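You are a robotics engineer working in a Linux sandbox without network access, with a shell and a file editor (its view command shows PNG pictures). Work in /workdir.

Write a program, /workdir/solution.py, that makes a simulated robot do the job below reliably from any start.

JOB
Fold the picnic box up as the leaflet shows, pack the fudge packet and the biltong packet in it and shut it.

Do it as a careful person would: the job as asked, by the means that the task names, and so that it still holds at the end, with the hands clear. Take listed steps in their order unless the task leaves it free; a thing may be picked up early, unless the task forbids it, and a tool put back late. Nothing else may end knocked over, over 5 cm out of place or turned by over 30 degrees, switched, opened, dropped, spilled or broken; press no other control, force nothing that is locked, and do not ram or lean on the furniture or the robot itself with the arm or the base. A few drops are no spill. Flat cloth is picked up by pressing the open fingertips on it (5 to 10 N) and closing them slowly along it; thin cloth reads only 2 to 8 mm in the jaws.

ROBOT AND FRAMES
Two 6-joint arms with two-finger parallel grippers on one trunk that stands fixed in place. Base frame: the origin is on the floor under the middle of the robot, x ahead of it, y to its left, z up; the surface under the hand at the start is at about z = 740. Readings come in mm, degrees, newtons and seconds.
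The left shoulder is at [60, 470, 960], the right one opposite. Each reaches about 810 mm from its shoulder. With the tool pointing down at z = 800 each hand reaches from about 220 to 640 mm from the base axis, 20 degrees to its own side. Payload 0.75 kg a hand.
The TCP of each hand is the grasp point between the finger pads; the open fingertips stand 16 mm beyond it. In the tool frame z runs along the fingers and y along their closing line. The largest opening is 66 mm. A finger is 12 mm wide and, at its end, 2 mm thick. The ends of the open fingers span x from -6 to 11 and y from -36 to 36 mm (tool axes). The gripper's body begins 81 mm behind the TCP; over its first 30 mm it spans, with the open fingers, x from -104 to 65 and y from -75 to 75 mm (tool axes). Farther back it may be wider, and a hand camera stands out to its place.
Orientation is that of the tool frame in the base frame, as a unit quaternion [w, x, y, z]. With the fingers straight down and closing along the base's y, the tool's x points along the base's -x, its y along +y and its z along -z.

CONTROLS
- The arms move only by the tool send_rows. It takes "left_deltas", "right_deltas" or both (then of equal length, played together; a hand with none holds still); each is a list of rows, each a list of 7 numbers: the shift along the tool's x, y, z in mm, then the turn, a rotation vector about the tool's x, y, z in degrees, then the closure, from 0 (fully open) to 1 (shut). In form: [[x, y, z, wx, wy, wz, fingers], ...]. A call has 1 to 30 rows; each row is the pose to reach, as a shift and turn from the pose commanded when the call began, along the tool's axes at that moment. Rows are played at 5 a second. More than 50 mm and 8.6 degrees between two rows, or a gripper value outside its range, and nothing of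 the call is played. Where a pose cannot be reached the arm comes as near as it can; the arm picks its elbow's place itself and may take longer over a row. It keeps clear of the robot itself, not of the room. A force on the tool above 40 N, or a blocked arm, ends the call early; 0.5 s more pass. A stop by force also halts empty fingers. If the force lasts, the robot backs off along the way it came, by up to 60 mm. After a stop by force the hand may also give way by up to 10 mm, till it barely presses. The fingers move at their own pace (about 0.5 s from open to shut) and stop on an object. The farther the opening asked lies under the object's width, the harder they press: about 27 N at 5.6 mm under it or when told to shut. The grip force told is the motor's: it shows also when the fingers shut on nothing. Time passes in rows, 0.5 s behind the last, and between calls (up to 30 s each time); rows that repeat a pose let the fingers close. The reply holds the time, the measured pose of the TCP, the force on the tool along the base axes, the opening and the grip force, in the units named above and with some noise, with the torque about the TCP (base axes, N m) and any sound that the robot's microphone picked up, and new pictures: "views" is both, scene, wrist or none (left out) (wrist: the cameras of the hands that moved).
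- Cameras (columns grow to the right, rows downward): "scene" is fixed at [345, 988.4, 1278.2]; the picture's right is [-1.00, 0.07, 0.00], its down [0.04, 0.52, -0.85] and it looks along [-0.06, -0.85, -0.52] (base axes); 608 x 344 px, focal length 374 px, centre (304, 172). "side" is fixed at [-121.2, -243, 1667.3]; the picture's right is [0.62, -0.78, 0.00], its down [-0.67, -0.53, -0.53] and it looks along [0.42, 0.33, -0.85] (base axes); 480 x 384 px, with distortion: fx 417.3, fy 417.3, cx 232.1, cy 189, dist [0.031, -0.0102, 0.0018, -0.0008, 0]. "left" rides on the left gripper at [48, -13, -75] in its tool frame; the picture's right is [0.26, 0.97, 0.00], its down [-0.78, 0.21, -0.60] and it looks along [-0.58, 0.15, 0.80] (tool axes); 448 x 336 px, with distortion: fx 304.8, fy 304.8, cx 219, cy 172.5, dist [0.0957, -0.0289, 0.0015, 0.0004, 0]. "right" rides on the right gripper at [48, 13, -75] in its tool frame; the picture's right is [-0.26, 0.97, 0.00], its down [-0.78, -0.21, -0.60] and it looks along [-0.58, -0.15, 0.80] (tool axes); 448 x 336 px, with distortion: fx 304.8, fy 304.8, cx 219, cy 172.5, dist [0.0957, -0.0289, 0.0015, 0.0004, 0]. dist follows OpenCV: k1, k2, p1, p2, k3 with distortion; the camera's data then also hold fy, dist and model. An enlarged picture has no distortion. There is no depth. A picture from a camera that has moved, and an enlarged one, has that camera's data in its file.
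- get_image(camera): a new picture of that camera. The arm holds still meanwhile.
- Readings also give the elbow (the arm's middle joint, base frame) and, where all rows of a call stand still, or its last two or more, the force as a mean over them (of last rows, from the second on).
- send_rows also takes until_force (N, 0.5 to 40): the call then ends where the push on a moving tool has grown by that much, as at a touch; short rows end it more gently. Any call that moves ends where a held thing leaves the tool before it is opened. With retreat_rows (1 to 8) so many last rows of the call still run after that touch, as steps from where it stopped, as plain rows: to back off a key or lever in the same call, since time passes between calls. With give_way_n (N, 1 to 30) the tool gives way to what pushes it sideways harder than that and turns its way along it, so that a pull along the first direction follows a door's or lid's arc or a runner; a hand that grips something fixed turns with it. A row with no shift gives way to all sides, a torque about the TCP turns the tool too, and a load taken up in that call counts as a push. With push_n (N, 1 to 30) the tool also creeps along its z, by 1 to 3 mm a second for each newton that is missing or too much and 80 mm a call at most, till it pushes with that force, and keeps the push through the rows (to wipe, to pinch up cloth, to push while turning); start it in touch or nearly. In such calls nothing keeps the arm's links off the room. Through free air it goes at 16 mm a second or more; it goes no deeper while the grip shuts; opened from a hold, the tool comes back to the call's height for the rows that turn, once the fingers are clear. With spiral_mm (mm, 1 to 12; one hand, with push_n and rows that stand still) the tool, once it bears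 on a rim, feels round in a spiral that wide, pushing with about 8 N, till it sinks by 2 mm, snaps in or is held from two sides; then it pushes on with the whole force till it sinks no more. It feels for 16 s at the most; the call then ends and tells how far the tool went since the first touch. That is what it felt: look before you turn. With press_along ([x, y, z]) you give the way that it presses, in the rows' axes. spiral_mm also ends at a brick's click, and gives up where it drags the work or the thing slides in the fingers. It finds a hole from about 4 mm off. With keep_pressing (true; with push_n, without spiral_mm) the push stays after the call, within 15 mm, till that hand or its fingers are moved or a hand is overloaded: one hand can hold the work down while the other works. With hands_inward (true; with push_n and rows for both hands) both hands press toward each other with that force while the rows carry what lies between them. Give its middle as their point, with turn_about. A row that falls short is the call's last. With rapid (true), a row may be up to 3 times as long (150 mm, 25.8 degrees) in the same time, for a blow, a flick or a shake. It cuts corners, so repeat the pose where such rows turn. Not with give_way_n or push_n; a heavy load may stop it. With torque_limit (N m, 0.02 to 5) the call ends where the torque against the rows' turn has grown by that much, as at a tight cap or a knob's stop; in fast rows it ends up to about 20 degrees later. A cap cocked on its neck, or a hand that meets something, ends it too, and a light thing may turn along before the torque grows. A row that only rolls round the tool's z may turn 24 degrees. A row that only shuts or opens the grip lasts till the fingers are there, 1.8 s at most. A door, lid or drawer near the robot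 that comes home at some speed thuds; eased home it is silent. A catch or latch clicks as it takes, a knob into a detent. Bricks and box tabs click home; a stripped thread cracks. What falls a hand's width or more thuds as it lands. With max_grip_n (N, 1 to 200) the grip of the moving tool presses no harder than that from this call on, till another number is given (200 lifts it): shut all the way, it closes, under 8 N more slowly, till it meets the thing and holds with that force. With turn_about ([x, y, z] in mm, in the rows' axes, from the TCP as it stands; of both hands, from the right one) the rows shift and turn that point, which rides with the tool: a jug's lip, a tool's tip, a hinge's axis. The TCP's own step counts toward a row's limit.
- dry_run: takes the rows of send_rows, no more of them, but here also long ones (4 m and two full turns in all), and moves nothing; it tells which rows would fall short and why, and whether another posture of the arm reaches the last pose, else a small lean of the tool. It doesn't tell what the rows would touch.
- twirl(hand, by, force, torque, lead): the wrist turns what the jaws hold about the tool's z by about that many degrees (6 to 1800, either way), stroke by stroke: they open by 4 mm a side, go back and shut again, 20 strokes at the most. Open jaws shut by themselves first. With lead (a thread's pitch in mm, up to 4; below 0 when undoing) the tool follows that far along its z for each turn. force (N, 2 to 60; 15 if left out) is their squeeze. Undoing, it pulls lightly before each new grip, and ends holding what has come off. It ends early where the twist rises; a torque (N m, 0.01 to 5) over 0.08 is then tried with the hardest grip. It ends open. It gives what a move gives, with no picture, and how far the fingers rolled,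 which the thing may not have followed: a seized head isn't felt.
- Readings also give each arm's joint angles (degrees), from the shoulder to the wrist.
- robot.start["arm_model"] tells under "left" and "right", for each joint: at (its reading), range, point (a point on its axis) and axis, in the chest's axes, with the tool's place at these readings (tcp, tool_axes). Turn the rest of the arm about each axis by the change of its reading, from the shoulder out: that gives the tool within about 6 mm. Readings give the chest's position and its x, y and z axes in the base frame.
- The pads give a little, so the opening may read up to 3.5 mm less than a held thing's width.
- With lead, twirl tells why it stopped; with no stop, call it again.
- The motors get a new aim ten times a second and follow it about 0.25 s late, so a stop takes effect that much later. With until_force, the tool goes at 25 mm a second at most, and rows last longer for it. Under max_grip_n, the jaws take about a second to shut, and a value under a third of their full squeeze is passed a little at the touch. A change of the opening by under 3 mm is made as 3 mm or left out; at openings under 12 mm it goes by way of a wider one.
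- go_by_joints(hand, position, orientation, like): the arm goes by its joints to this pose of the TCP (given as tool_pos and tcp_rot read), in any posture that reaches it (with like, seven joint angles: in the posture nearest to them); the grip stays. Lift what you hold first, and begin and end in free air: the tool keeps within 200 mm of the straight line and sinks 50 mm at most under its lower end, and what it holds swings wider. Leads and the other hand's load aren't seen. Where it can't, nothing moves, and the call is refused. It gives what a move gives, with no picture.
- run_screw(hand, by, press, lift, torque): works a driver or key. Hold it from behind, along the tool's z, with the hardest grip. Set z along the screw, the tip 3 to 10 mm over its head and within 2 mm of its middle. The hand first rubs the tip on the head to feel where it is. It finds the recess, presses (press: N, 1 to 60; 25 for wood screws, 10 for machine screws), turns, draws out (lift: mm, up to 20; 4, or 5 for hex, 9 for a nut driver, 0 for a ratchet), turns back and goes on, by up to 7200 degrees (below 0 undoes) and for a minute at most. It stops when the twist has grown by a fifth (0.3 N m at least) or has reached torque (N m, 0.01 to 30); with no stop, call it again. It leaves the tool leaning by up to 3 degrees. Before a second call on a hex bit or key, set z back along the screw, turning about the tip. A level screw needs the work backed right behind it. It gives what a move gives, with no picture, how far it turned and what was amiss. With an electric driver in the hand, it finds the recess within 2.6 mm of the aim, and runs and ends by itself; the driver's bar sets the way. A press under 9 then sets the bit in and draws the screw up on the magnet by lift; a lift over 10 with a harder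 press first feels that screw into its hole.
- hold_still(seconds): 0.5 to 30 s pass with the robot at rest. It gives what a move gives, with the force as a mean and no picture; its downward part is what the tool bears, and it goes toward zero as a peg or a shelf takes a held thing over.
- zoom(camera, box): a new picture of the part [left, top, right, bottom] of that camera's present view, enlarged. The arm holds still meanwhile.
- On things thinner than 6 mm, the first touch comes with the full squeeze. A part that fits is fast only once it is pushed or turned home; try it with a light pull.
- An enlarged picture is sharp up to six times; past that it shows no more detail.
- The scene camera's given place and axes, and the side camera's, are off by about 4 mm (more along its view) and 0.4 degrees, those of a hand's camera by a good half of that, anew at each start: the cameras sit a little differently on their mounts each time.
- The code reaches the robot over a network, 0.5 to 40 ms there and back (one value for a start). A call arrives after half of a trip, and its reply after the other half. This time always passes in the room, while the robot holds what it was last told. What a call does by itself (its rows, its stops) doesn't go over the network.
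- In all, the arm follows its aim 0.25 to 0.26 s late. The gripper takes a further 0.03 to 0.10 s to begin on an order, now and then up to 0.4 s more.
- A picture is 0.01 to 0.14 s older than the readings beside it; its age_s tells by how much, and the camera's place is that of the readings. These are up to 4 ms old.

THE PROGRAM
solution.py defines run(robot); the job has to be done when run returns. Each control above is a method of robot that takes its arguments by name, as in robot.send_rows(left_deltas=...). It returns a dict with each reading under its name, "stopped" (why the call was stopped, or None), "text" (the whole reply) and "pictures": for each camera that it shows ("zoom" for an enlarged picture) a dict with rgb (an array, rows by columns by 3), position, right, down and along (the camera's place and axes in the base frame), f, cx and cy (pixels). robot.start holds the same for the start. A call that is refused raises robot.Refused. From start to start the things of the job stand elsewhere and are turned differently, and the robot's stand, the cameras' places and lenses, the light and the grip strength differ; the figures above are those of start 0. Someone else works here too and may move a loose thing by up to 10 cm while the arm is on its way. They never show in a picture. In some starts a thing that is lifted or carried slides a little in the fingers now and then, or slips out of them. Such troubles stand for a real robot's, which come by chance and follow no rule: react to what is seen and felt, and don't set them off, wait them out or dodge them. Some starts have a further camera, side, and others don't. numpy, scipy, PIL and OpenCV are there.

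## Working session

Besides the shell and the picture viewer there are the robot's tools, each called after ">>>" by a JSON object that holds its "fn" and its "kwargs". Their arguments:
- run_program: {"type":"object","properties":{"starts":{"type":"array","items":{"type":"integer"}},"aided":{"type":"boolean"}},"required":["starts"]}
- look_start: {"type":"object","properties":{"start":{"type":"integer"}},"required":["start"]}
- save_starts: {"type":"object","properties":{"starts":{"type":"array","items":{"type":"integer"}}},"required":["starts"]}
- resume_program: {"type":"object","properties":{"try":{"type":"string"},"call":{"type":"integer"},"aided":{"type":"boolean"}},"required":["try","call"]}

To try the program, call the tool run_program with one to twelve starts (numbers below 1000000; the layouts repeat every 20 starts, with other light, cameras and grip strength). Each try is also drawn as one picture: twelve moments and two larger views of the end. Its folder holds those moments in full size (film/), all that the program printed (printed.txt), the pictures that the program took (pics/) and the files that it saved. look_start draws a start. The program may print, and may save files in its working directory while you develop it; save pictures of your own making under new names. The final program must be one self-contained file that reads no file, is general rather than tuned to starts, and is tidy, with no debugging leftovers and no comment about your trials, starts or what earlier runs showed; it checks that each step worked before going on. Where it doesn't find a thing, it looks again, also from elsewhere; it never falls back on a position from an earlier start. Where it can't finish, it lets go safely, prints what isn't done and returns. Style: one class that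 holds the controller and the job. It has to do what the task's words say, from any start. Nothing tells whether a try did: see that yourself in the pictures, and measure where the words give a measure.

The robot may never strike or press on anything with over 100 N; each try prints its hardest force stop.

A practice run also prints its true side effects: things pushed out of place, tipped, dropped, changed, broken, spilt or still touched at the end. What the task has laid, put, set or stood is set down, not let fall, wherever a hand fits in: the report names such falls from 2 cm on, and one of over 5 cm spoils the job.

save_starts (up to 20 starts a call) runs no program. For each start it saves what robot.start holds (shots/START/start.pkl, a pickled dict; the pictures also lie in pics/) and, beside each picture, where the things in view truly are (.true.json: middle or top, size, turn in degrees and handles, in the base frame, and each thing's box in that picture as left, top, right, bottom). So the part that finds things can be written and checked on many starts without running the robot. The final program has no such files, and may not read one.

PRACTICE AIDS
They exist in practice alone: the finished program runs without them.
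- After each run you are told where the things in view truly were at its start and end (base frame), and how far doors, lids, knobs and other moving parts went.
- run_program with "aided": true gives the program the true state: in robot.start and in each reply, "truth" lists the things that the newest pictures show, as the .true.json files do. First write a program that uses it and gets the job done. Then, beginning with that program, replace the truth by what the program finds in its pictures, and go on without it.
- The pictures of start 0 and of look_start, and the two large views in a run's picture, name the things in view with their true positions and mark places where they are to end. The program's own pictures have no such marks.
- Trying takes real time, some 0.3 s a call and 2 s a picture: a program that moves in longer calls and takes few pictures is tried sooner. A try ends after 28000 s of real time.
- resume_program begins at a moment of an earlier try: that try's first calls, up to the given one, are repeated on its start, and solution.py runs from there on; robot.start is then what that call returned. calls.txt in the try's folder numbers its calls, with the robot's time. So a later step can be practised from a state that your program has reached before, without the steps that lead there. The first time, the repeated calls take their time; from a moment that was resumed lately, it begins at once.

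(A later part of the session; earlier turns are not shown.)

>>> {"fn": "run_program", "kwargs": {"starts": [0,1,3,4,6,8,9,10,11,14,16,18], "aided": true}}

```text
start 0: the program ran to its end; ended at 1221 s after 654 calls; force stops 0; side effects: none; picture: runs/056_start0/film.png
truly, at the start (base frame, mm): picnic box middle [320.0, 197.0, 741.0], turned -6.0 degrees; fudge packet middle [229.0, -144.0, 751.0], turned -96.0 degrees; picnic box inside top [321.0, 199.0, 743.0], turned -6.0 degrees; biltong packet middle [352.0, -195.0, 751.0], turned 99.0 degrees; picnic box leaflet middle [574.0, 311.0, 873.0], turned -90.0 degrees; picnic box inner wall middle [301.0, 21.0, 741.0], turned to 0.0 degrees (shut 90.0, open 0.0); picnic box right back ear middle [446.0, 301.0, 741.0], turned to 0.0 degrees (shut 90.0, open 0.0); picnic box wall top middle [304.0, 50.0, 741.0], turned to -0.0 degrees (shut 90.0, open 0.0); picnic box right lid wing middle [449.0, 419.0, 741.0], turned to 0.0 degrees (shut 90.0, open 0.0); soap mould leaflet middle [576.0, -126.0, 873.0], turned 90.0 degrees; picnic box back wall middle [334.0, 315.0, 741.0], turned to -0.0 degrees (shut 90.0, open 0.0); picnic box front wall middle [307.0, 80.0, 741.0], turned to -0.0 degrees (shut 90.0, open 0.0); picnic box right front ear middle [420.0, 68.0, 741.0], turned to -0.0 degrees (shut 90.0, open 0.0); picnic box lid middle [346.0, 427.0, 741.0], turned to 0.0 degrees (shut 90.0, open 0.0); picnic box right side middle [433.0, 185.0, 741.0], turned to 0.0 degrees (shut 90.0, open 0.0); picnic box left front ear middle [195.0, 93.0, 741.0], turned to -0.0 degrees (shut 90.0, open 0.0)
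truly, at the end (base frame, mm): picnic box middle [357.0, -50.0, 741.0], turned 0.0 degrees; fudge packet middle [321.0, -50.0, 754.0], turned -90.0 degrees; picnic box inside top [357.0, -48.0, 743.0], turned 0.0 degrees; biltong packet middle [389.0, -49.0, 754.0], turned -90.0 degrees; picnic box wall top middle [357.0, -138.0, 795.0], turned to 81.5 degrees (shut 90.0, open 0.0); picnic box back wall middle [357.0, 42.0, 768.0], turned to 88.4 degrees (shut 90.0, open 0.0); picnic box lid middle [357.0, -44.0, 794.0], turned to 91.9 degrees (shut 90.0, open 0.0); picnic box front wall middle [357.0, -142.0, 768.0], turned to 89.5 degrees (shut 90.0, open 0.0); picnic box right back ear middle [415.0, 37.0, 768.0], turned to 92.8 degrees (shut 90.0, open 0.0); picnic box lid flap middle [357.0, -131.0, 771.0], turned to 88.0 degrees (shut 90.0, open 0.0); picnic box inner wall middle [357.0, -135.0, 769.0], turned to 97.7 degrees (shut 90.0, open 0.0); picnic box left back ear middle [300.0, 35.0, 768.0], turned to 96.8 degrees (shut 90.0, open 0.0); picnic box right front ear middle [414.0, -138.0, 768.0], turned to 89.6 degrees (shut 90.0, open 0.0); picnic box left front ear middle [300.0, -138.0, 768.0], turned to 89.6 degrees (shut 90.0, open 0.0); picnic box right lid wing middle [437.0, -47.0, 773.0], turned to 97.2 degrees (shut 90.0, open 0.0); picnic box left lid wing middle [277.0, -47.0, 773.0], turned to 94.0 degrees (shut 90.0, open 0.0)
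truly, parts that move: picnic box inner wall turns from 90 (shut) to 0 (open) degrees: 0 at the start, -1.2 to 109.8 on the way, 97.7 at the end; picnic box right back ear turns from 90 (shut) to 0 (open) degrees: 0 at the start, -78.5 to 172 on the way, 92.8 at the end; picnic box wall top turns from 90 (shut) to 0 (open) degrees: -0 at the start, -0 to 97 on the way, 81.5 at the end; picnic box right lid wing turns from 90 (shut) to 0 (open) degrees: 0 at the start, 0 to 168.1 on the way, 97.2 at the end; picnic box back wall turns from 90 (shut) to 0 (open) degrees: -0 at the start, -0 to 90.6 on the way, 88.4 at the end; picnic box front wall turns from 90 (shut) to 0 (open) degrees: -0 at the start, -0 to 90.8 on the way, 89.5 at the end; picnic box right front ear turns from 90 (shut) to 0 (open) degrees: -0 at the start, -78.6 to 172 on the way, 89.6 at the end; picnic box lid turns from 90 (shut) to 0 (open) degrees: 0 at the start, -0.2 to 91.9 on the way, 91.9 at the end
The box is folded, packed and shut.

start 1: the program ran to its end; ended at 1728 s after 870 calls; force stops 2, the hardest at 42 N; side effects: pk fudge broken; fudge packet was let fall 3 cm into its place; picture: runs/056_start1/film.png
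truly, at the start (base frame, mm): picnic box middle [281.0, 186.0, 741.0], turned 19.0 degrees; fudge packet middle [292.0, -224.0, 751.0], turned 102.0 degrees; picnic box inside top [281.0, 187.0, 743.0], turned 19.0 degrees; biltong packet middle [397.0, -139.0, 751.0], turned -61.0 degrees; picnic box front wall middle [319.0, 74.0, 741.0], turned to -0.0 degrees (shut 90.0, open 0.0); picnic box wall top middle [328.0, 45.0, 741.0], turned to -0.0 degrees (shut 90.0, open 0.0); picnic box right front ear middle [426.0, 110.0, 741.0], turned to -0.0 degrees (shut 90.0, open 0.0); picnic box right side middle [388.0, 222.0, 741.0], turned to -0.0 degrees (shut 90.0, open 0.0); picnic box inner wall middle [338.0, 17.0, 741.0], turned to -0.0 degrees (shut 90.0, open 0.0); soap mould leaflet middle [576.0, -126.0, 873.0], turned 90.0 degrees; picnic box left front ear middle [211.0, 38.0, 741.0], turned to -0.0 degrees (shut 90.0, open 0.0); picnic box left side middle [174.0, 150.0, 741.0], turned to 0.0 degrees (shut 90.0, open 0.0); picnic box back wall middle [244.0, 298.0, 741.0], turned to -0.0 degrees (shut 90.0, open 0.0); picnic box right back ear middle [351.0, 333.0, 741.0], turned to 0.0 degrees (shut 90.0, open 0.0); picnic box leaflet middle [574.0, 311.0, 873.0], turned -90.0 degrees; picnic box left back ear middle [137.0, 261.0, 741.0], turned to 0.0 degrees (shut 90.0, open 0.0)
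truly, at the end (base frame, mm): picnic box middle [352.0, -44.0, 741.0], turned 0.0 degrees; fudge packet middle [285.0, -252.0, 749.0], turned 94.0 degrees; picnic box inside top [352.0, -42.0, 743.0], turned 0.0 degrees; biltong packet middle [384.0, -43.0, 754.0], turned 90.0 degrees; picnic box wall top middle [353.0, -132.0, 795.0], turned to 81.0 degrees (shut 90.0, open 0.0); picnic box inner wall middle [353.0, -129.0, 769.0], turned to 98.1 degrees (shut 90.0, open 0.0); picnic box lid flap middle [352.0, 271.0, 817.0], turned to 65.7 degrees (shut 90.0, open 0.0); picnic box front wall middle [353.0, -136.0, 768.0], turned to 89.5 degrees (shut 90.0, open 0.0); picnic box left front ear middle [296.0, -132.0, 768.0], turned to 89.6 degrees (shut 90.0, open 0.0); picnic box left side middle [266.0, -44.0, 768.0], turned to 90.3 degrees (shut 90.0, open 0.0); picnic box right side middle [438.0, -44.0, 768.0], turned to 91.4 degrees (shut 90.0, open 0.0); picnic box left back ear middle [295.0, 43.0, 768.0], turned to 92.7 degrees (shut 90.0, open 0.0); picnic box right back ear middle [409.0, 39.0, 767.0], turned to 100.8 degrees (shut 90.0, open 0.0); picnic box leaflet middle [574.0, 311.0, 873.0], turned -90.0 degrees; picnic box back wall middle [352.0, 74.0, 745.0], turned to 8.6 degrees (shut 90.0, open 0.0); soap mould leaflet middle [576.0, -126.0, 873.0], turned 90.0 degrees
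truly, parts that move: picnic box front wall turns from 90 (shut) to 0 (open) degrees: -0 at the start, -0 to 90.8 on the way, 89.5 at the end; picnic box wall top turns from 90 (shut) to 0 (open) degrees: -0 at the start, -0 to 97.2 on the way, 81 at the end; picnic box right front ear turns from 90 (shut) to 0 (open) degrees: -0 at the start, -78.9 to 172 on the way, 89.6 at the end; picnic box right side turns from 90 (shut) to 0 (open) degrees: -0 at the start, -0 to 161.3 on the way, 91.4 at the end; picnic box inner wall turns from 90 (shut) to 0 (open) degrees: -0 at the start, -0.1 to 110.5 on the way, 98.1 at the end; picnic box left front ear turns from 90 (shut) to 0 (open) degrees: -0 at the start, -78.7 to 172 on the way, 89.6 at the end; picnic box left side turns from 90 (shut) to 0 (open) degrees: 0 at the start, 0 to 161.1 on the way, 90.3 at the end; picnic box back wall turns from 90 (shut) to 0 (open) degrees: -0 at the start, -0.1 to 72.1 on the way, 8.6 at the end
Stopped: the fudge packet is not under the hand. Not done: pack the fudge packet, shut the lid.

start 3: the program ran to its end; ended at 1181 s after 623 calls; force stops 0; side effects: none; picture: runs/056_start3/film.png
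truly, at the start (base frame, mm): picnic box middle [364.0, 154.0, 741.0], turned 9.0 degrees; fudge packet middle [314.0, -134.0, 751.0], turned -92.0 degrees; picnic box inside top [364.0, 156.0, 743.0], turned 9.0 degrees; biltong packet middle [428.0, -137.0, 751.0], turned -129.0 degrees; picnic box right back ear middle [458.0, 288.0, 741.0], turned to 0.0 degrees (shut 90.0, open 0.0); picnic box back wall middle [346.0, 271.0, 741.0], turned to -0.0 degrees (shut 90.0, open 0.0); picnic box leaflet middle [624.0, 361.0, 873.0], turned -90.0 degrees; picnic box right lid wing middle [430.0, 402.0, 741.0], turned to 0.0 degrees (shut 90.0, open 0.0); picnic box right side middle [476.0, 172.0, 741.0], turned to 0.0 degrees (shut 90.0, open 0.0); picnic box lid middle [329.0, 383.0, 741.0], turned to 0.0 degrees (shut 90.0, open 0.0); picnic box inner wall middle [391.0, -21.0, 741.0], turned to -0.0 degrees (shut 90.0, open 0.0); picnic box wall top middle [387.0, 8.0, 741.0], turned to -0.0 degrees (shut 90.0, open 0.0); picnic box left front ear middle [270.0, 21.0, 741.0], turned to -0.0 degrees (shut 90.0, open 0.0); picnic box front wall middle [382.0, 37.0, 741.0], turned to -0.0 degrees (shut 90.0, open 0.0); picnic box left back ear middle [234.0, 253.0, 741.0], turned to 0.0 degrees (shut 90.0, open 0.0); picnic box left lid wing middle [227.0, 371.0, 741.0], turned to 0.0 degrees (shut 90.0, open 0.0)
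truly, at the end (base frame, mm): picnic box middle [369.0, -49.0, 741.0], turned -1.0 degrees; fudge packet middle [335.0, -51.0, 754.0], turned -91.0 degrees; picnic box inside top [369.0, -47.0, 743.0], turned -1.0 degrees; biltong packet middle [401.0, -49.0, 754.0], turned -91.0 degrees; picnic box wall top middle [368.0, -138.0, 795.0], turned to 80.3 degrees (shut 90.0, open 0.0); picnic box back wall middle [370.0, 44.0, 768.0], turned to 87.7 degrees (shut 90.0, open 0.0); picnic box lid middle [369.0, -42.0, 796.0], turned to 91.1 degrees (shut 90.0, open 0.0); picnic box lid flap middle [368.0, -129.0, 776.0], turned to 88.5 degrees (shut 90.0, open 0.0); picnic box left back ear middle [313.0, 39.0, 768.0], turned to 91.4 degrees (shut 90.0, open 0.0); picnic box right back ear middle [427.0, 37.0, 768.0], turned to 91.8 degrees (shut 90.0, open 0.0); picnic box front wall middle [368.0, -141.0, 768.0], turned to 89.6 degrees (shut 90.0, open 0.0); picnic box inner wall middle [368.0, -134.0, 770.0], turned to 98.9 degrees (shut 90.0, open 0.0); picnic box right front ear middle [425.0, -138.0, 768.0], turned to 89.6 degrees (shut 90.0, open 0.0); picnic box left front ear middle [311.0, -137.0, 768.0], turned to 89.6 degrees (shut 90.0, open 0.0); picnic box left lid wing middle [288.0, -45.0, 776.0], turned to 94.0 degrees (shut 90.0, open 0.0); picnic box right lid wing middle [449.0, -47.0, 776.0], turned to 95.9 degrees (shut 90.0, open 0.0)
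truly, parts that move: picnic box right back ear turns from 90 (shut) to 0 (open) degrees: 0 at the start, -78.9 to 172 on the way, 91.8 at the end; picnic box back wall turns from 90 (shut) to 0 (open) degrees: -0 at the start, -0 to 90.5 on the way, 87.7 at the end; picnic box right lid wing turns from 90 (shut) to 0 (open) degrees: 0 at the start, 0 to 165.9 on the way, 95.9 at the end; picnic box right side turns from 90 (shut) to 0 (open) degrees: 0 at the start, 0 to 161.4 on the way, 90.7 at the end; picnic box lid turns from 90 (shut) to 0 (open) degrees: 0 at the start, -0.1 to 91.1 on the way, 91.1 at the end; picnic box inner wall turns from 90 (shut) to 0 (open) degrees: -0 at the start, -0.9 to 109.6 on the way, 98.9 at the end; picnic box wall top turns from 90 (shut) to 0 (open) degrees: -0 at the start, -0 to 97 on the way, 80.3 at the end; picnic box left front ear turns from 90 (shut) to 0 (open) degrees: -0 at the start, -78.9 to 172 on the way, 89.6 at the end
The box is folded, packed and shut.

start 4: the program ran to its end; ended at 937 s after 523 calls; force stops 1, the hardest at 41 N; side effects: none; picture: runs/056_start4/film.png
truly, at the start (base frame, mm): picnic box middle [372.0, 127.0, 741.0], turned -5.0 degrees; fudge packet middle [306.0, -151.0, 751.0], turned -95.0 degrees; picnic box inside top [372.0, 128.0, 743.0], turned -5.0 degrees; biltong packet middle [425.0, -211.0, 751.0], turned 67.0 degrees; picnic box right side middle [485.0, 117.0, 741.0], turned to 0.0 degrees (shut 90.0, open 0.0); picnic box back wall middle [383.0, 245.0, 741.0], turned to -0.0 degrees (shut 90.0, open 0.0); picnic box left side middle [259.0, 137.0, 741.0], turned to 0.0 degrees (shut 90.0, open 0.0); picnic box front wall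 middle [361.0, 9.0, 741.0], turned to -0.0 degrees (shut 90.0, open 0.0); picnic box right back ear middle [495.0, 234.0, 741.0], turned to 0.0 degrees (shut 90.0, open 0.0); picnic box left back ear middle [270.0, 254.0, 741.0], turned to 0.0 degrees (shut 90.0, open 0.0); picnic box wall top middle [359.0, -21.0, 741.0], turned to -0.0 degrees (shut 90.0, open 0.0); picnic box right front ear middle [474.0, 0.0, 741.0], turned to -0.0 degrees (shut 90.0, open 0.0); picnic box left front ear middle [249.0, 20.0, 741.0], turned to -0.0 degrees (shut 90.0, open 0.0); picnic box inner wall middle [356.0, -50.0, 741.0], turned to -0.0 degrees (shut 90.0, open 0.0); picnic box lid middle [393.0, 357.0, 741.0], turned to 0.0 degrees (shut 90.0, open 0.0); picnic box right lid wing middle [496.0, 351.0, 741.0], turned to 0.0 degrees (shut 90.0, open 0.0)
truly, at the end (base frame, mm): picnic box middle [361.0, -45.0, 741.0], turned 1.0 degrees; fudge packet middle [325.0, -45.0, 754.0], turned -89.0 degrees; picnic box inside top [361.0, -43.0, 743.0], turned 1.0 degrees; biltong packet middle [393.0, -42.0, 754.0], turned 91.0 degrees; picnic box wall top middle [363.0, -133.0, 795.0], turned to 81.2 degrees (shut 90.0, open 0.0); picnic box back wall middle [360.0, 48.0, 768.0], turned to 87.8 degrees (shut 90.0, open 0.0); picnic box lid middle [361.0, -38.0, 795.0], turned to 92.1 degrees (shut 90.0, open 0.0); picnic box right back ear middle [417.0, 43.0, 768.0], turned to 92.0 degrees (shut 90.0, open 0.0); picnic box left back ear middle [303.0, 42.0, 768.0], turned to 91.5 degrees (shut 90.0, open 0.0); picnic box front wall middle [363.0, -136.0, 768.0], turned to 89.5 degrees (shut 90.0, open 0.0); picnic box lid flap middle [362.0, -125.0, 773.0], turned to 87.6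 degrees (shut 90.0, open 0.0); picnic box inner wall middle [362.0, -129.0, 769.0], turned to 98.0 degrees (shut 90.0, open 0.0); picnic box left front ear middle [305.0, -134.0, 768.0], turned to 89.6 degrees (shut 90.0, open 0.0); picnic box right front ear middle [419.0, -132.0, 768.0], turned to 89.6 degrees (shut 90.0, open 0.0); picnic box right lid wing middle [441.0, -40.0, 774.0], turned to 94.9 degrees (shut 90.0, open 0.0); picnic box left lid wing middle [281.0, -42.0, 774.0], turned to 94.4 degrees (shut 90.0, open 0.0)
truly, parts that move: picnic box right side turns from 90 (shut) to 0 (open) degrees: 0 at the start, 0 to 161.4 on the way, 90.7 at the end; picnic box back wall turns from 90 (shut) to 0 (open) degrees: -0 at the start, -0.1 to 90.6 on the way, 87.8 at the end; picnic box left side turns from 90 (shut) to 0 (open) degrees: 0 at the start, 0 to 161.3 on the way, 89.6 at the end; picnic box front wall turns from 90 (shut) to 0 (open) degrees: -0 at the start, -0 to 90.6 on the way, 89.5 at the end; picnic box right back ear turns from 90 (shut) to 0 (open) degrees: 0 at the start, -78.9 to 172 on the way, 92 at the end; picnic box left back ear turns from 90 (shut) to 0 (open) degrees: 0 at the start, -78.9 to 172 on the way, 91.5 at the end; picnic box wall top turns from 90 (shut) to 0 (open) degrees: -0 at the start, -0 to 98.1 on the way, 81.2 at the end; picnic box right front ear turns from 90 (shut) to 0 (open) degrees: -0 at the start, -78.9 to 172 on the way, 89.6 at the end
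The box is folded, packed and shut.

start 6: the program ran to its end; ended at 920 s after 507 calls; force stops 0; side effects: none; picture: runs/056_start6/film.png
truly, at the start (base frame, mm): picnic box middle [373.0, 155.0, 741.0], turned -4.0 degrees; fudge packet middle [315.0, -164.0, 751.0], turned -99.0 degrees; picnic box inside top [373.0, 157.0, 743.0], turned -4.0 degrees; biltong packet middle [429.0, -187.0, 751.0], turned 46.0 degrees; picnic box back wall middle [382.0, 273.0, 741.0], turned to -0.0 degrees (shut 90.0, open 0.0); picnic box right back ear middle [494.0, 264.0, 741.0], turned to 0.0 degrees (shut 90.0, open 0.0); picnic box right side middle [486.0, 147.0, 741.0], turned to 0.0 degrees (shut 90.0, open 0.0); picnic box lid middle [390.0, 386.0, 741.0], turned to 0.0 degrees (shut 90.0, open 0.0); picnic box left back ear middle [269.0, 281.0, 741.0], turned to 0.0 degrees (shut 90.0, open 0.0); picnic box right lid wing middle [493.0, 382.0, 741.0], turned to 0.0 degrees (shut 90.0, open 0.0); picnic box left side middle [260.0, 163.0, 741.0], turned to 0.0 degrees (shut 90.0, open 0.0); picnic box inner wall middle [360.0, -22.0, 741.0], turned to -0.0 degrees (shut 90.0, open 0.0); picnic box left lid wing middle [287.0, 397.0, 741.0], turned to 0.0 degrees (shut 90.0, open 0.0); picnic box leaflet middle [674.0, 311.0, 873.0], turned -90.0 degrees; picnic box wall top middle [362.0, 7.0, 741.0], turned to -0.0 degrees (shut 90.0, open 0.0); picnic box front wall middle [364.0, 37.0, 741.0], turned to -0.0 degrees (shut 90.0, open 0.0)
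truly, at the end (base frame, mm): picnic box middle [377.0, -48.0, 741.0], turned 0.0 degrees; fudge packet middle [344.0, -49.0, 754.0], turned -89.0 degrees; picnic box inside top [377.0, -47.0, 743.0], turned 0.0 degrees; biltong packet middle [409.0, -46.0, 754.0], turned 90.0 degrees; picnic box wall top middle [377.0, -137.0, 795.0], turned to 81.1 degrees (shut 90.0, open 0.0); picnic box back wall middle [376.0, 44.0, 768.0], turned to 87.8 degrees (shut 90.0, open 0.0); picnic box lid middle [377.0, -41.0, 795.0], turned to 91.7 degrees (shut 90.0, open 0.0); picnic box left back ear middle [319.0, 39.0, 768.0], turned to 91.8 degrees (shut 90.0, open 0.0); picnic box lid flap middle [377.0, -129.0, 774.0], turned to 88.0 degrees (shut 90.0, open 0.0); picnic box right back ear middle [434.0, 39.0, 768.0], turned to 91.8 degrees (shut 90.0, open 0.0); picnic box front wall middle [377.0, -140.0, 768.0], turned to 89.5 degrees (shut 90.0, open 0.0); picnic box inner wall middle [377.0, -133.0, 769.0], turned to 98.0 degrees (shut 90.0, open 0.0); picnic box left front ear middle [320.0, -137.0, 768.0], turned to 89.6 degrees (shut 90.0, open 0.0); picnic box right front ear middle [434.0, -137.0, 768.0], turned to 89.6 degrees (shut 90.0, open 0.0); picnic box left lid wing middle [297.0, -45.0, 775.0], turned to 95.2 degrees (shut 90.0, open 0.0); picnic box right lid wing middle [456.0, -45.0, 775.0], turned to 96.8 degrees (shut 90.0, open 0.0)
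truly, parts that move: picnic box back wall turns from 90 (shut) to 0 (open) degrees: -0 at the start, -0.1 to 90.5 on the way, 87.8 at the end; picnic box right back ear turns from 90 (shut) to 0 (open) degrees: 0 at the start, -78.9 to 172 on the way, 91.8 at the end; picnic box right side turns from 90 (shut) to 0 (open) degrees: 0 at the start, 0 to 161.4 on the way, 90.1 at the end; picnic box lid turns from 90 (shut) to 0 (open) degrees: 0 at the start, 0 to 91.8 on the way, 91.7 at the end; picnic box left back ear turns from 90 (shut) to 0 (open) degrees: 0 at the start, -78.3 to 172 on the way, 91.8 at the end; picnic box right lid wing turns from 90 (shut) to 0 (open) degrees: 0 at the start, 0 to 167.5 on the way, 96.8 at the end; picnic box left side turns from 90 (shut) to 0 (open) degrees: 0 at the start, 0 to 161 on the way, 90.2 at the end; picnic box inner wall turns from 90 (shut) to 0 (open) degrees: -0 at the start, -1.6 to 110.4 on the way, 98 at the end
The box is folded, packed and shut.

start 8: the program ran to its end; ended at 1009 s after 570 calls; force stops 0; side effects: none; picture: runs/056_start8/film.png
truly, at the start (base frame, mm): picnic box middle [259.0, 76.0, 741.0], turned 12.0 degrees; fudge packet middle [234.0, -258.0, 751.0], turned -68.0 degrees; picnic box inside top [259.0, 78.0, 743.0], turned 12.0 degrees; biltong packet middle [379.0, -287.0, 751.0], turned -66.0 degrees; picnic box right side middle [370.0, 100.0, 741.0], turned to -0.0 degrees (shut 90.0, open 0.0); picnic box right front ear middle [395.0, -14.0, 741.0], turned to -0.0 degrees (shut 90.0, open 0.0); picnic box right back ear middle [344.0, 215.0, 741.0], turned to 0.0 degrees (shut 90.0, open 0.0); picnic box front wall middle [285.0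, -39.0, 741.0], turned to -0.0 degrees (shut 90.0, open 0.0); picnic box back wall middle [234.0, 192.0, 741.0], turned to -0.0 degrees (shut 90.0, open 0.0); picnic box wall top middle [291.0, -68.0, 741.0], turned to -0.0 degrees (shut 90.0, open 0.0); picnic box inner wall middle [297.0, -97.0, 741.0], turned to -0.0 degrees (shut 90.0, open 0.0); picnic box left side middle [149.0, 52.0, 741.0], turned to 0.0 degrees (shut 90.0, open 0.0); picnic box left front ear middle [174.0, -63.0, 741.0], turned to -0.0 degrees (shut 90.0, open 0.0); picnic box leaflet middle [574.0, 261.0, 873.0], turned -90.0 degrees; picnic box left back ear middle [124.0, 167.0, 741.0], turned to 0.0 degrees (shut 90.0, open 0.0); picnic box right lid wing middle [309.0, 328.0, 741.0], turned to 0.0 degrees (shut 90.0, open 0.0)
truly, at the end (base frame, mm): picnic box middle [356.0, -50.0, 741.0], turned 0.0 degrees; fudge packet middle [323.0, -50.0, 754.0], turned -91.0 degrees; picnic box inside top [356.0, -48.0, 743.0], turned 0.0 degrees; biltong packet middle [388.0, -50.0, 754.0], turned -90.0 degrees; picnic box wall top middle [356.0, -139.0, 795.0], turned to 80.2 degrees (shut 90.0, open 0.0); picnic box back wall middle [356.0, 42.0, 768.0], turned to 88.5 degrees (shut 90.0, open 0.0); picnic box lid middle [356.0, -44.0, 796.0], turned to 90.2 degrees (shut 90.0, open 0.0); picnic box right back ear middle [413.0, 36.0, 767.0], turned to 93.6 degrees (shut 90.0, open 0.0); picnic box lid flap middle [356.0, -131.0, 776.0], turned to 89.5 degrees (shut 90.0, open 0.0); picnic box front wall middle [356.0, -142.0, 768.0], turned to 89.6 degrees (shut 90.0, open 0.0); picnic box inner wall middle [356.0, -135.0, 770.0], turned to 98.9 degrees (shut 90.0, open 0.0); picnic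 box left front ear middle [299.0, -138.0, 768.0], turned to 89.6 degrees (shut 90.0, open 0.0); picnic box right front ear middle [412.0, -139.0, 767.0], turned to 89.6 degrees (shut 90.0, open 0.0); picnic box right lid wing middle [435.0, -48.0, 776.0], turned to 97.6 degrees (shut 90.0, open 0.0); picnic box left lid wing middle [276.0, -48.0, 776.0], turned to 94.3 degrees (shut 90.0, open 0.0); picnic box right side middle [442.0, -50.0, 768.0], turned to 91.3 degrees (shut 90.0, open 0.0)
truly, parts that move: picnic box right side turns from 90 (shut) to 0 (open) degrees: -0 at the start, -0 to 161.5 on the way, 91.3 at the end; picnic box right front ear turns from 90 (shut) to 0 (open) degrees: -0 at the start, -78.9 to 172 on the way, 89.6 at the end; picnic box right back ear turns from 90 (shut) to 0 (open) degrees: 0 at the start, -78.9 to 172 on the way, 93.6 at the end; picnic box front wall turns from 90 (shut) to 0 (open) degrees: -0 at the start, -0 to 90.7 on the way, 89.6 at the end; picnic box back wall turns from 90 (shut) to 0 (open) degrees: -0 at the start, -0 to 90.6 on the way, 88.5 at the end; picnic box wall top turns from 90 (shut) to 0 (open) degrees: -0 at the start, -0 to 96.9 on the way, 80.2 at the end; picnic box inner wall turns from 90 (shut) to 0 (open) degrees: -0 at the start, -1.6 to 110 on the way, 98.9 at the end; picnic box left side turns from 90 (shut) to 0 (open) degrees: 0 at the start, 0 to 161.5 on the way, 90.3 at the end
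The box is folded, packed and shut.

start 9: the program ran to its end; ended at 1022 s after 548 calls; force stops 0; side effects: none; picture: runs/056_start9/film.png
truly, at the start (base frame, mm): picnic box middle [361.0, 187.0, 741.0], turned 13.0 degrees; fudge packet middle [318.0, -131.0, 751.0], turned -92.0 degrees; picnic box inside top [361.0, 189.0, 743.0], turned 13.0 degrees; biltong packet middle [416.0, -178.0, 751.0], turned -120.0 degrees; picnic box right side middle [472.0, 212.0, 741.0], turned to 0.0 degrees (shut 90.0, open 0.0); picnic box back wall middle [335.0, 303.0, 741.0], turned to -0.0 degrees (shut 90.0, open 0.0); picnic box right back ear middle [445.0, 327.0, 741.0], turned to 0.0 degrees (shut 90.0, open 0.0); picnic box front wall middle [387.0, 72.0, 741.0], turned to -0.0 degrees (shut 90.0, open 0.0); picnic box right front ear middle [498.0, 98.0, 741.0], turned to -0.0 degrees (shut 90.0, open 0.0); picnic box left side middle [251.0, 162.0, 741.0], turned to 0.0 degrees (shut 90.0, open 0.0); picnic box wall top middle [394.0, 43.0, 741.0], turned to -0.0 degrees (shut 90.0, open 0.0); picnic box leaflet middle [624.0, 311.0, 873.0], turned -90.0 degrees; picnic box inner wall middle [401.0, 14.0, 741.0], turned to 0.0 degrees (shut 90.0, open 0.0); picnic box left back ear middle [225.0, 277.0, 741.0], turned to 0.0 degrees (shut 90.0, open 0.0); picnic box left front ear middle [277.0, 48.0, 741.0], turned to -0.0 degrees (shut 90.0, open 0.0); picnic box lid middle [310.0, 413.0, 741.0], turned to 0.0 degrees (shut 90.0, open 0.0)
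truly, at the end (base frame, mm): picnic box middle [370.0, -50.0, 741.0], turned 0.0 degrees; fudge packet middle [338.0, -49.0, 754.0], turned -90.0 degrees; picnic box inside top [370.0, -48.0, 743.0], turned 0.0 degrees; biltong packet middle [404.0, -49.0, 754.0], turned -91.0 degrees; picnic box wall top middle [370.0, -138.0, 795.0], turned to 81.1 degrees (shut 90.0, open 0.0); picnic box back wall middle [371.0, 43.0, 768.0], turned to 88.4 degrees (shut 90.0, open 0.0); picnic box lid middle [370.0, -43.0, 796.0], turned to 90.5 degrees (shut 90.0, open 0.0); picnic box lid flap middle [370.0, -130.0, 776.0], turned to 89.2 degrees (shut 90.0, open 0.0); picnic box left back ear middle [314.0, 37.0, 768.0], turned to 92.8 degrees (shut 90.0, open 0.0); picnic box right back ear middle [428.0, 33.0, 767.0], turned to 99.0 degrees (shut 90.0, open 0.0); picnic box front wall middle [370.0, -142.0, 768.0], turned to 89.5 degrees (shut 90.0, open 0.0); picnic box inner wall middle [370.0, -134.0, 769.0], turned to 98.0 degrees (shut 90.0, open 0.0); picnic box left front ear middle [313.0, -138.0, 768.0], turned to 89.6 degrees (shut 90.0, open 0.0); picnic box right front ear middle [426.0, -139.0, 767.0], turned to 89.6 degrees (shut 90.0, open 0.0); picnic box left lid wing middle [291.0, -47.0, 775.0], turned to 96.7 degrees (shut 90.0, open 0.0); picnic box right lid wing middle [450.0, -48.0, 775.0], turned to 95.9 degrees (shut 90.0, open 0.0)
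truly, parts that move: picnic box right side turns from 90 (shut) to 0 (open) degrees: 0 at the start, 0 to 161.4 on the way, 91 at the end; picnic box back wall turns from 90 (shut) to 0 (open) degrees: -0 at the start, -0 to 90.6 on the way, 88.4 at the end; picnic box right back ear turns from 90 (shut) to 0 (open) degrees: 0 at the start, -78.9 to 172 on the way, 99 at the end; picnic box front wall turns from 90 (shut) to 0 (open) degrees: -0 at the start, -0.1 to 90.7 on the way, 89.5 at the end; picnic box right front ear turns from 90 (shut) to 0 (open) degrees: -0 at the start, -78.9 to 172 on the way, 89.6 at the end; picnic box left side turns from 90 (shut) to 0 (open) degrees: 0 at the start, 0 to 161.1 on the way, 90.1 at the end; picnic box wall top turns from 90 (shut) to 0 (open) degrees: -0 at the start, -0 to 96.8 on the way, 81.1 at the end; picnic box inner wall turns from 90 (shut) to 0 (open) degrees: 0 at the start, -1.3 to 110.8 on the way, 98 at the end
The box is folded, packed and shut.

start 10: the program ran to its end; ended at 889 s after 471 calls; force stops 0; side effects: none; picture: runs/056_start10/film.png
truly, at the start (base frame, mm): picnic box middle [367.0, 135.0, 741.0], turned -14.0 degrees; fudge packet middle [364.0, -205.0, 751.0], turned -103.0 degrees; picnic box inside top [368.0, 137.0, 743.0], turned -14.0 degrees; biltong packet middle [491.0, -265.0, 751.0], turned -20.0 degrees; picnic box inner wall middle [324.0, -37.0, 741.0], turned to -0.0 degrees (shut 90.0, open 0.0); picnic box left side middle [257.0, 163.0, 741.0], turned to -0.0 degrees (shut 90.0, open 0.0); picnic box front wall middle [339.0, 20.0, 741.0], turned to -0.0 degrees (shut 90.0, open 0.0); picnic box wall top middle [331.0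, -9.0, 741.0], turned to -0.0 degrees (shut 90.0, open 0.0); picnic box left front ear middle [229.0, 48.0, 741.0], turned to -0.0 degrees (shut 90.0, open 0.0); picnic box right side middle [477.0, 108.0, 741.0], turned to 0.0 degrees (shut 90.0, open 0.0); picnic box back wall middle [396.0, 250.0, 741.0], turned to -0.0 degrees (shut 90.0, open 0.0); picnic box right front ear middle [449.0, -6.0, 741.0], turned to -0.0 degrees (shut 90.0, open 0.0); picnic box left back ear middle [286.0, 277.0, 741.0], turned to 0.0 degrees (shut 90.0, open 0.0); picnic box right back ear middle [505.0, 222.0, 741.0], turned to 0.0 degrees (shut 90.0, open 0.0); picnic box lid middle [423.0, 360.0, 741.0], turned to 0.0 degrees (shut 90.0, open 0.0); picnic box left lid wing middle [324.0, 388.0, 741.0], turned to 0.0 degrees (shut 90.0, open 0.0)
truly, at the end (base frame, mm): picnic box middle [373.0, -52.0, 741.0], turned 0.0 degrees; fudge packet middle [338.0, -52.0, 754.0], turned -90.0 degrees; picnic box inside top [373.0, -50.0, 743.0], turned 0.0 degrees; biltong packet middle [404.0, -51.0, 754.0], turned 90.0 degrees; picnic box wall top middle [373.0, -140.0, 795.0], turned to 80.8 degrees (shut 90.0, open 0.0); picnic box back wall middle [372.0, 41.0, 768.0], turned to 88.5 degrees (shut 90.0, open 0.0); picnic box lid middle [373.0, -45.0, 795.0], turned to 91.2 degrees (shut 90.0, open 0.0); picnic box lid flap middle [373.0, -132.0, 773.0], turned to 88.7 degrees (shut 90.0, open 0.0); picnic box front wall middle [373.0, -144.0, 768.0], turned to 89.5 degrees (shut 90.0, open 0.0); picnic box left back ear middle [315.0, 32.0, 768.0], turned to 98.1 degrees (shut 90.0, open 0.0); picnic box inner wall middle [373.0, -136.0, 769.0], turned to 98.3 degrees (shut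 90.0, open 0.0); picnic box right back ear middle [429.0, 35.0, 767.0], turned to 93.7 degrees (shut 90.0, open 0.0); picnic box left front ear middle [316.0, -140.0, 768.0], turned to 89.6 degrees (shut 90.0, open 0.0); picnic box left lid wing middle [292.0, -49.0, 774.0], turned to 93.3 degrees (shut 90.0, open 0.0); picnic box right lid wing middle [453.0, -49.0, 774.0], turned to 94.6 degrees (shut 90.0, open 0.0); picnic box left side middle [286.0, -52.0, 768.0], turned to 90.3 degrees (shut 90.0, open 0.0)
truly, parts that move: picnic box inner wall turns from 90 (shut) to 0 (open) degrees: -0 at the start, -0.1 to 109.7 on the way, 98.3 at the end; picnic box left side turns from 90 (shut) to 0 (open) degrees: -0 at the start, -0 to 161.2 on the way, 90.3 at the end; picnic box front wall turns from 90 (shut) to 0 (open) degrees: -0 at the start, -0 to 90.8 on the way, 89.5 at the end; picnic box wall top turns from 90 (shut) to 0 (open) degrees: -0 at the start, -0 to 98.1 on the way, 80.8 at the end; picnic box left front ear turns from 90 (shut) to 0 (open) degrees: -0 at the start, -78.9 to 172 on the way, 89.6 at the end; picnic box right side turns from 90 (shut) to 0 (open) degrees: 0 at the start, 0 to 161.3 on the way, 91.3 at the end; picnic box back wall turns from 90 (shut) to 0 (open) degrees: -0 at the start, -0.1 to 90.6 on the way, 88.5 at the end; picnic box right front ear turns from 90 (shut) to 0 (open) degrees: -0 at the start, -78.9 to 172 on the way, 89.6 at the end
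The box is folded, packed and shut.

start 11: the program ran to its end; ended at 1020 s after 570 calls; force stops 2, the hardest at 40 N; side effects: none; picture: runs/056_start11/film.png
truly, at the start (base frame, mm): picnic box middle [354.0, 186.0, 741.0], turned 4.0 degrees; fudge packet middle [262.0, -77.0, 751.0], turned -112.0 degrees; picnic box inside top [354.0, 188.0, 743.0], turned 4.0 degrees; biltong packet middle [377.0, -180.0, 751.0], turned 68.0 degrees; picnic box back wall middle [344.0, 304.0, 741.0], turned to -0.0 degrees (shut 90.0, open 0.0); picnic box right back ear middle [457.0, 312.0, 741.0], turned to 0.0 degrees (shut 90.0, open 0.0); picnic box right side middle [466.0, 195.0, 741.0], turned to 0.0 degrees (shut 90.0, open 0.0); picnic box leaflet middle [624.0, 361.0, 873.0], turned -90.0 degrees; picnic box lid middle [336.0, 417.0, 741.0], turned to 0.0 degrees (shut 90.0, open 0.0); picnic box left back ear middle [232.0, 295.0, 741.0], turned to 0.0 degrees (shut 90.0, open 0.0); picnic box right lid wing middle [438.0, 428.0, 741.0], turned to 0.0 degrees (shut 90.0, open 0.0); picnic box left side middle [241.0, 178.0, 741.0], turned to 0.0 degrees (shut 90.0, open 0.0); picnic box front wall middle [363.0, 68.0, 741.0], turned to -0.0 degrees (shut 90.0, open 0.0); picnic box right front ear middle [475.0, 78.0, 741.0], turned to -0.0 degrees (shut 90.0, open 0.0); picnic box wall top middle [365.0, 39.0, 741.0], turned to -0.0 degrees (shut 90.0, open 0.0); picnic box left lid wing middle [233.0, 412.0, 741.0], turned to 0.0 degrees (shut 90.0, open 0.0)
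truly, at the end (base frame, mm): picnic box middle [366.0, -53.0, 741.0], turned 0.0 degrees; fudge packet middle [331.0, -53.0, 754.0], turned -90.0 degrees; picnic box inside top [366.0, -52.0, 743.0], turned 0.0 degrees; biltong packet middle [398.0, -55.0, 754.0], turned 89.0 degrees; picnic box wall top middle [365.0, -142.0, 795.0], turned to 80.5 degrees (shut 90.0, open 0.0); picnic box back wall middle [366.0, 39.0, 768.0], turned to 88.5 degrees (shut 90.0, open 0.0); picnic box lid middle [366.0, -47.0, 796.0], turned to 90.8 degrees (shut 90.0, open 0.0); picnic box left back ear middle [309.0, 31.0, 768.0], turned to 97.9 degrees (shut 90.0, open 0.0); picnic box lid flap middle [365.0, -134.0, 775.0], turned to 89.1 degrees (shut 90.0, open 0.0); picnic box right back ear middle [424.0, 31.0, 768.0], turned to 96.8 degrees (shut 90.0, open 0.0); picnic box front wall middle [365.0, -145.0, 768.0], turned to 89.5 degrees (shut 90.0, open 0.0); picnic box inner wall middle [365.0, -138.0, 769.0], turned to 98.6 degrees (shut 90.0, open 0.0); picnic box right front ear middle [422.0, -142.0, 768.0], turned to 89.6 degrees (shut 90.0, open 0.0); picnic box left front ear middle [308.0, -142.0, 768.0], turned to 89.6 degrees (shut 90.0, open 0.0); picnic box left lid wing middle [285.0, -51.0, 775.0], turned to 94.3 degrees (shut 90.0, open 0.0); picnic box right lid wing middle [446.0, -51.0, 775.0], turned to 96.3 degrees (shut 90.0, open 0.0)
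truly, parts that move: picnic box back wall turns from 90 (shut) to 0 (open) degrees: -0 at the start, -0.1 to 90.8 on the way, 88.5 at the end; picnic box right back ear turns from 90 (shut) to 0 (open) degrees: 0 at the start, -78.9 to 172 on the way, 96.8 at the end; picnic box right side turns from 90 (shut) to 0 (open) degrees: 0 at the start, 0 to 161.4 on the way, 90.3 at the end; picnic box lid turns from 90 (shut) to 0 (open) degrees: 0 at the start, -0.2 to 90.9 on the way, 90.8 at the end; picnic box left back ear turns from 90 (shut) to 0 (open) degrees: 0 at the start, -78.9 to 172 on the way, 97.9 at the end; picnic box right lid wing turns from 90 (shut) to 0 (open) degrees: 0 at the start, 0 to 166.5 on the way, 96.3 at the end; picnic box left side turns from 90 (shut) to 0 (open) degrees: 0 at the start, 0 to 161.5 on the way, 90.2 at the end; picnic box front wall turns from 90 (shut) to 0 (open) degrees: -0 at the start, -0 to 90.8 on the way, 89.5 at the end
The box is folded, packed and shut.

start 14: the program ran to its end; ended at 953 s after 523 calls; force stops 1, the hardest at 40 N; side effects: none; picture: runs/056_start14/film.png
truly, at the start (base frame, mm): picnic box middle [333.0, 95.0, 741.0], turned 23.0 degrees; fudge packet middle [293.0, -279.0, 751.0], turned -90.0 degrees; picnic box inside top [333.0, 97.0, 743.0], turned 23.0 degrees; biltong packet middle [406.0, -270.0, 751.0], turned 81.0 degrees; picnic box back wall middle [287.0, 204.0, 741.0], turned to -0.0 degrees (shut 90.0, open 0.0); picnic box right side middle [437.0, 140.0, 741.0], turned to -0.0 degrees (shut 90.0, open 0.0); picnic box left side middle [229.0, 51.0, 741.0], turned to 0.0 degrees (shut 90.0, open 0.0); picnic box front wall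 middle [380.0, -14.0, 741.0], turned to -0.0 degrees (shut 90.0, open 0.0); picnic box wall top middle [391.0, -41.0, 741.0], turned to -0.0 degrees (shut 90.0, open 0.0); picnic box right back ear middle [391.0, 248.0, 741.0], turned to 0.0 degrees (shut 90.0, open 0.0); picnic box left back ear middle [183.0, 159.0, 741.0], turned to 0.0 degrees (shut 90.0, open 0.0); picnic box right front ear middle [483.0, 31.0, 741.0], turned to -0.0 degrees (shut 90.0, open 0.0); picnic box left front ear middle [275.0, -57.0, 741.0], turned to -0.0 degrees (shut 90.0, open 0.0); picnic box inner wall middle [403.0, -68.0, 741.0], turned to -0.0 degrees (shut 90.0, open 0.0); soap mould leaflet middle [626.0, -226.0, 873.0], turned 90.0 degrees; picnic box lid middle [243.0, 308.0, 741.0], turned to 0.0 degrees (shut 90.0, open 0.0)
truly, at the end (base frame, mm): picnic box middle [367.0, -44.0, 741.0], turned 1.0 degrees; fudge packet middle [333.0, -39.0, 754.0], turned -89.0 degrees; picnic box inside top [367.0, -42.0, 743.0], turned 1.0 degrees; biltong packet middle [399.0, -40.0, 754.0], turned 91.0 degrees; picnic box wall top middle [368.0, -132.0, 795.0], turned to 79.9 degrees (shut 90.0, open 0.0); picnic box back wall middle [365.0, 49.0, 768.0], turned to 88.3 degrees (shut 90.0, open 0.0); picnic box lid middle [367.0, -37.0, 797.0], turned to 90.2 degrees (shut 90.0, open 0.0); picnic box lid flap middle [368.0, -124.0, 777.0], turned to 89.5 degrees (shut 90.0, open 0.0); picnic box right back ear middle [422.0, 44.0, 767.0], turned to 93.3 degrees (shut 90.0, open 0.0); picnic box left back ear middle [309.0, 39.0, 767.0], turned to 98.7 degrees (shut 90.0, open 0.0); picnic box front wall middle [368.0, -135.0, 768.0], turned to 89.6 degrees (shut 90.0, open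 0.0); picnic box inner wall middle [368.0, -128.0, 770.0], turned to 99.2 degrees (shut 90.0, open 0.0); picnic box left front ear middle [312.0, -133.0, 767.0], turned to 89.6 degrees (shut 90.0, open 0.0); picnic box right front ear middle [425.0, -131.0, 767.0], turned to 89.6 degrees (shut 90.0, open 0.0); picnic box right lid wing middle [447.0, -40.0, 776.0], turned to 95.7 degrees (shut 90.0, open 0.0); picnic box left lid wing middle [287.0, -42.0, 776.0], turned to 95.4 degrees (shut 90.0, open 0.0)
truly, parts that move: picnic box back wall turns from 90 (shut) to 0 (open) degrees: -0 at the start, -0 to 90.6 on the way, 88.3 at the end; picnic box right side turns from 90 (shut) to 0 (open) degrees: -0 at the start, -0 to 161.6 on the way, 91.3 at the end; picnic box left side turns from 90 (shut) to 0 (open) degrees: 0 at the start, 0 to 160.9 on the way, 91.4 at the end; picnic box front wall turns from 90 (shut) to 0 (open) degrees: -0 at the start, -0 to 90.8 on the way, 89.6 at the end; picnic box wall top turns from 90 (shut) to 0 (open) degrees: -0 at the start, -0 to 98 on the way, 79.9 at the end; picnic box right back ear turns from 90 (shut) to 0 (open) degrees: 0 at the start, -78.9 to 172 on the way, 93.3 at the end; picnic box left back ear turns from 90 (shut) to 0 (open) degrees: 0 at the start, -78.1 to 172 on the way, 98.7 at the end; picnic box right front ear turns from 90 (shut) to 0 (open) degrees: -0 at the start, -78.9 to 172 on the way, 89.6 at the end
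The box is folded, packed and shut.

start 16: the program ran to its end; ended at 919 s after 493 calls; force stops 1, the hardest at 40 N; side effects: none; picture: runs/056_start16/film.png
truly, at the start (base frame, mm): picnic box middle [378.0, 150.0, 741.0], turned 30.0 degrees; fudge packet middle [401.0, -290.0, 751.0], turned 172.0 degrees; picnic box inside top [377.0, 152.0, 743.0], turned 30.0 degrees; biltong packet middle [443.0, -144.0, 751.0], turned -18.0 degrees; picnic box left side middle [279.0, 94.0, 741.0], turned to 0.0 degrees (shut 90.0, open 0.0); picnic box back wall middle [319.0, 253.0, 741.0], turned to -0.0 degrees (shut 90.0, open 0.0); picnic box front wall middle [436.0, 48.0, 741.0], turned to -0.0 degrees (shut 90.0, open 0.0); picnic box left back ear middle [221.0, 196.0, 741.0], turned to 0.0 degrees (shut 90.0, open 0.0); picnic box left front ear middle [338.0, -8.0, 741.0], turned to -0.0 degrees (shut 90.0, open 0.0); picnic box wall top middle [451.0, 22.0, 741.0], turned to -0.0 degrees (shut 90.0, open 0.0); picnic box right side middle [476.0, 206.0, 741.0], turned to -0.0 degrees (shut 90.0, open 0.0); picnic box inner wall middle [466.0, -4.0, 741.0], turned to -0.0 degrees (shut 90.0, open 0.0); picnic box right back ear middle [417.0, 308.0, 741.0], turned to 0.0 degrees (shut 90.0, open 0.0); picnic box right front ear middle [534.0, 104.0, 741.0], turned to -0.0 degrees (shut 90.0, open 0.0); picnic box lid middle [263.0, 351.0, 741.0], turned to -0.0 degrees (shut 90.0, open 0.0); picnic box left lid wing middle [172.0, 303.0, 741.0], turned to 0.0 degrees (shut 90.0, open 0.0)
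truly, at the end (base frame, mm): picnic box middle [378.0, -50.0, 741.0], turned 0.0 degrees; fudge packet middle [346.0, -48.0, 754.0], turned -90.0 degrees; picnic box inside top [378.0, -48.0, 743.0], turned 0.0 degrees; biltong packet middle [410.0, -52.0, 754.0], turned -91.0 degrees; picnic box wall top middle [377.0, -138.0, 795.0], turned to 81.2 degrees (shut 90.0, open 0.0); picnic box back wall middle [379.0, 43.0, 768.0], turned to 87.7 degrees (shut 90.0, open 0.0); picnic box lid middle [378.0, -43.0, 795.0], turned to 91.8 degrees (shut 90.0, open 0.0); picnic box left back ear middle [322.0, 38.0, 768.0], turned to 91.6 degrees (shut 90.0, open 0.0); picnic box lid flap middle [377.0, -130.0, 774.0], turned to 87.9 degrees (shut 90.0, open 0.0); picnic box front wall middle [377.0, -141.0, 768.0], turned to 89.5 degrees (shut 90.0, open 0.0); picnic box inner wall middle [377.0, -134.0, 769.0], turned to 97.9 degrees (shut 90.0, open 0.0); picnic box right front ear middle [434.0, -138.0, 767.0], turned to 89.6 degrees (shut 90.0, open 0.0); picnic box left front ear middle [320.0, -138.0, 768.0], turned to 89.6 degrees (shut 90.0, open 0.0); picnic box left lid wing middle [299.0, -46.0, 775.0], turned to 97.2 degrees (shut 90.0, open 0.0); picnic box right lid wing middle [457.0, -47.0, 775.0], turned to 99.2 degrees (shut 90.0, open 0.0); picnic box left side middle [292.0, -49.0, 768.0], turned to 90.9 degrees (shut 90.0, open 0.0)
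truly, parts that move: picnic box left side turns from 90 (shut) to 0 (open) degrees: 0 at the start, 0 to 161.1 on the way, 90.9 at the end; picnic box back wall turns from 90 (shut) to 0 (open) degrees: -0 at the start, -0.1 to 90.6 on the way, 87.7 at the end; picnic box front wall turns from 90 (shut) to 0 (open) degrees: -0 at the start, -0 to 90.8 on the way, 89.5 at the end; picnic box left back ear turns from 90 (shut) to 0 (open) degrees: 0 at the start, -78.6 to 172 on the way, 91.6 at the end; picnic box left front ear turns from 90 (shut) to 0 (open) degrees: -0 at the start, -78.7 to 172 on the way, 89.6 at the end; picnic box wall top turns from 90 (shut) to 0 (open) degrees: -0 at the start, -0 to 97.3 on the way, 81.2 at the end; picnic box right side turns from 90 (shut) to 0 (open) degrees: -0 at the start, -0 to 161.9 on the way, 91.3 at the end; picnic box inner wall turns from 90 (shut) to 0 (open) degrees: -0 at the start, -1.6 to 110.6 on the way, 97.9 at the end
The box is folded, packed and shut.

start 18: the program ran to its end; ended at 892 s after 506 calls; force stops 0; side effects: none; picture: runs/056_start18/film.png
truly, at the start (base frame, mm): picnic box middle [363.0, 75.0, 741.0], turned 3.0 degrees; fudge packet middle [327.0, -161.0, 751.0], turned 175.0 degrees; picnic box inside top [363.0, 77.0, 743.0], turned 3.0 degrees; biltong packet middle [460.0, -203.0, 751.0], turned 93.0 degrees; picnic box inner wall middle [373.0, -102.0, 741.0], turned to -0.0 degrees (shut 90.0, open 0.0); picnic box back wall middle [356.0, 193.0, 741.0], turned to -0.0 degrees (shut 90.0, open 0.0); picnic box left side middle [250.0, 68.0, 741.0], turned to 0.0 degrees (shut 90.0, open 0.0); picnic box wall top middle [372.0, -73.0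, 741.0], turned to -0.0 degrees (shut 90.0, open 0.0); picnic box left back ear middle [243.0, 186.0, 741.0], turned to 0.0 degrees (shut 90.0, open 0.0); picnic box right side middle [476.0, 82.0, 741.0], turned to 0.0 degrees (shut 90.0, open 0.0); picnic box front wall middle [370.0, -43.0, 741.0], turned to -0.0 degrees (shut 90.0, open 0.0); picnic box right back ear middle [469.0, 199.0, 741.0], turned to 0.0 degrees (shut 90.0, open 0.0); picnic box left front ear middle [257.0, -49.0, 741.0], turned to -0.0 degrees (shut 90.0, open 0.0); soap mould leaflet middle [626.0, -126.0, 873.0], turned 90.0 degrees; picnic box right front ear middle [483.0, -36.0, 741.0], turned to -0.0 degrees (shut 90.0, open 0.0); picnic box lid middle [349.0, 306.0, 741.0], turned to 0.0 degrees (shut 90.0, open 0.0)
truly, at the end (base frame, mm): picnic box middle [357.0, 29.0, 742.0], turned 0.0 degrees; fudge packet middle [324.0, -223.0, 751.0], turned 180.0 degrees; picnic box inside top [357.0, 30.0, 743.0], turned 0.0 degrees; biltong packet middle [462.0, -262.0, 751.0], turned 90.0 degrees; picnic box inner wall middle [357.0, -82.0, 805.0], turned to 61.6 degrees (shut 90.0, open 0.0); picnic box wall top middle [357.0, -100.0, 784.0], turned to 26.9 degrees (shut 90.0, open 0.0); picnic box lid middle [357.0, 260.0, 742.0], turned to -0.1 degrees (shut 90.0, open 0.0); picnic box left back ear middle [301.0, 116.0, 767.0], turned to 92.2 degrees (shut 90.0, open 0.0); picnic box right back ear middle [413.0, 116.0, 767.0], turned to 92.2 degrees (shut 90.0, open 0.0); picnic box back wall middle [357.0, 147.0, 742.0], turned to 0.1 degrees (shut 90.0, open 0.0); picnic box front wall middle [357.0, -81.0, 761.0], turned to 47.6 degrees (shut 90.0, open 0.0); picnic box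 left lid wing middle [254.0, 264.0, 742.0], turned to 0.0 degrees (shut 90.0, open 0.0); picnic box right lid wing middle [460.0, 264.0, 742.0], turned to 0.1 degrees (shut 90.0, open 0.0); picnic box left front ear middle [301.0, -60.0, 767.0], turned to 89.0 degrees (shut 90.0, open 0.0); picnic box right front ear middle [413.0, -60.0, 767.0], turned to 88.8 degrees (shut 90.0, open 0.0); picnic box lid flap middle [357.0, 368.0, 742.0], turned to 0.3 degrees (shut 90.0, open 0.0)
truly, parts that move: picnic box inner wall turns from 90 (shut) to 0 (open) degrees: -0 at the start, -1.1 to 111.1 on the way, 61.6 at the end; picnic box back wall turns from 90 (shut) to 0 (open) degrees: -0 at the start, -0 to 3.3 on the way, 0.1 at the end; picnic box left side turns from 90 (shut) to 0 (open) degrees: 0 at the start, 0 to 161.2 on the way, 91.9 at the end; picnic box wall top turns from 90 (shut) to 0 (open) degrees: -0 at the start, -0 to 98 on the way, 26.9 at the end; picnic box left back ear turns from 90 (shut) to 0 (open) degrees: 0 at the start, -78.9 to 172 on the way, 92.2 at the end; picnic box right side turns from 90 (shut) to 0 (open) degrees: 0 at the start, 0 to 161.4 on the way, 91.9 at the end; picnic box front wall turns from 90 (shut) to 0 (open) degrees: -0 at the start, -0 to 90.9 on the way, 47.6 at the end; picnic box right back ear turns from 90 (shut) to 0 (open) degrees: 0 at the start, -78.9 to 172 on the way, 92.2 at the end
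Stopped: the box has been moved. Not done: roll the front wall over the ears, fold the back wall and the flap, clear the working area, fold the far wing, fold the near wing, lift the lid off the table, pack the biltong packet, pack the fudge packet, shut the lid.
```

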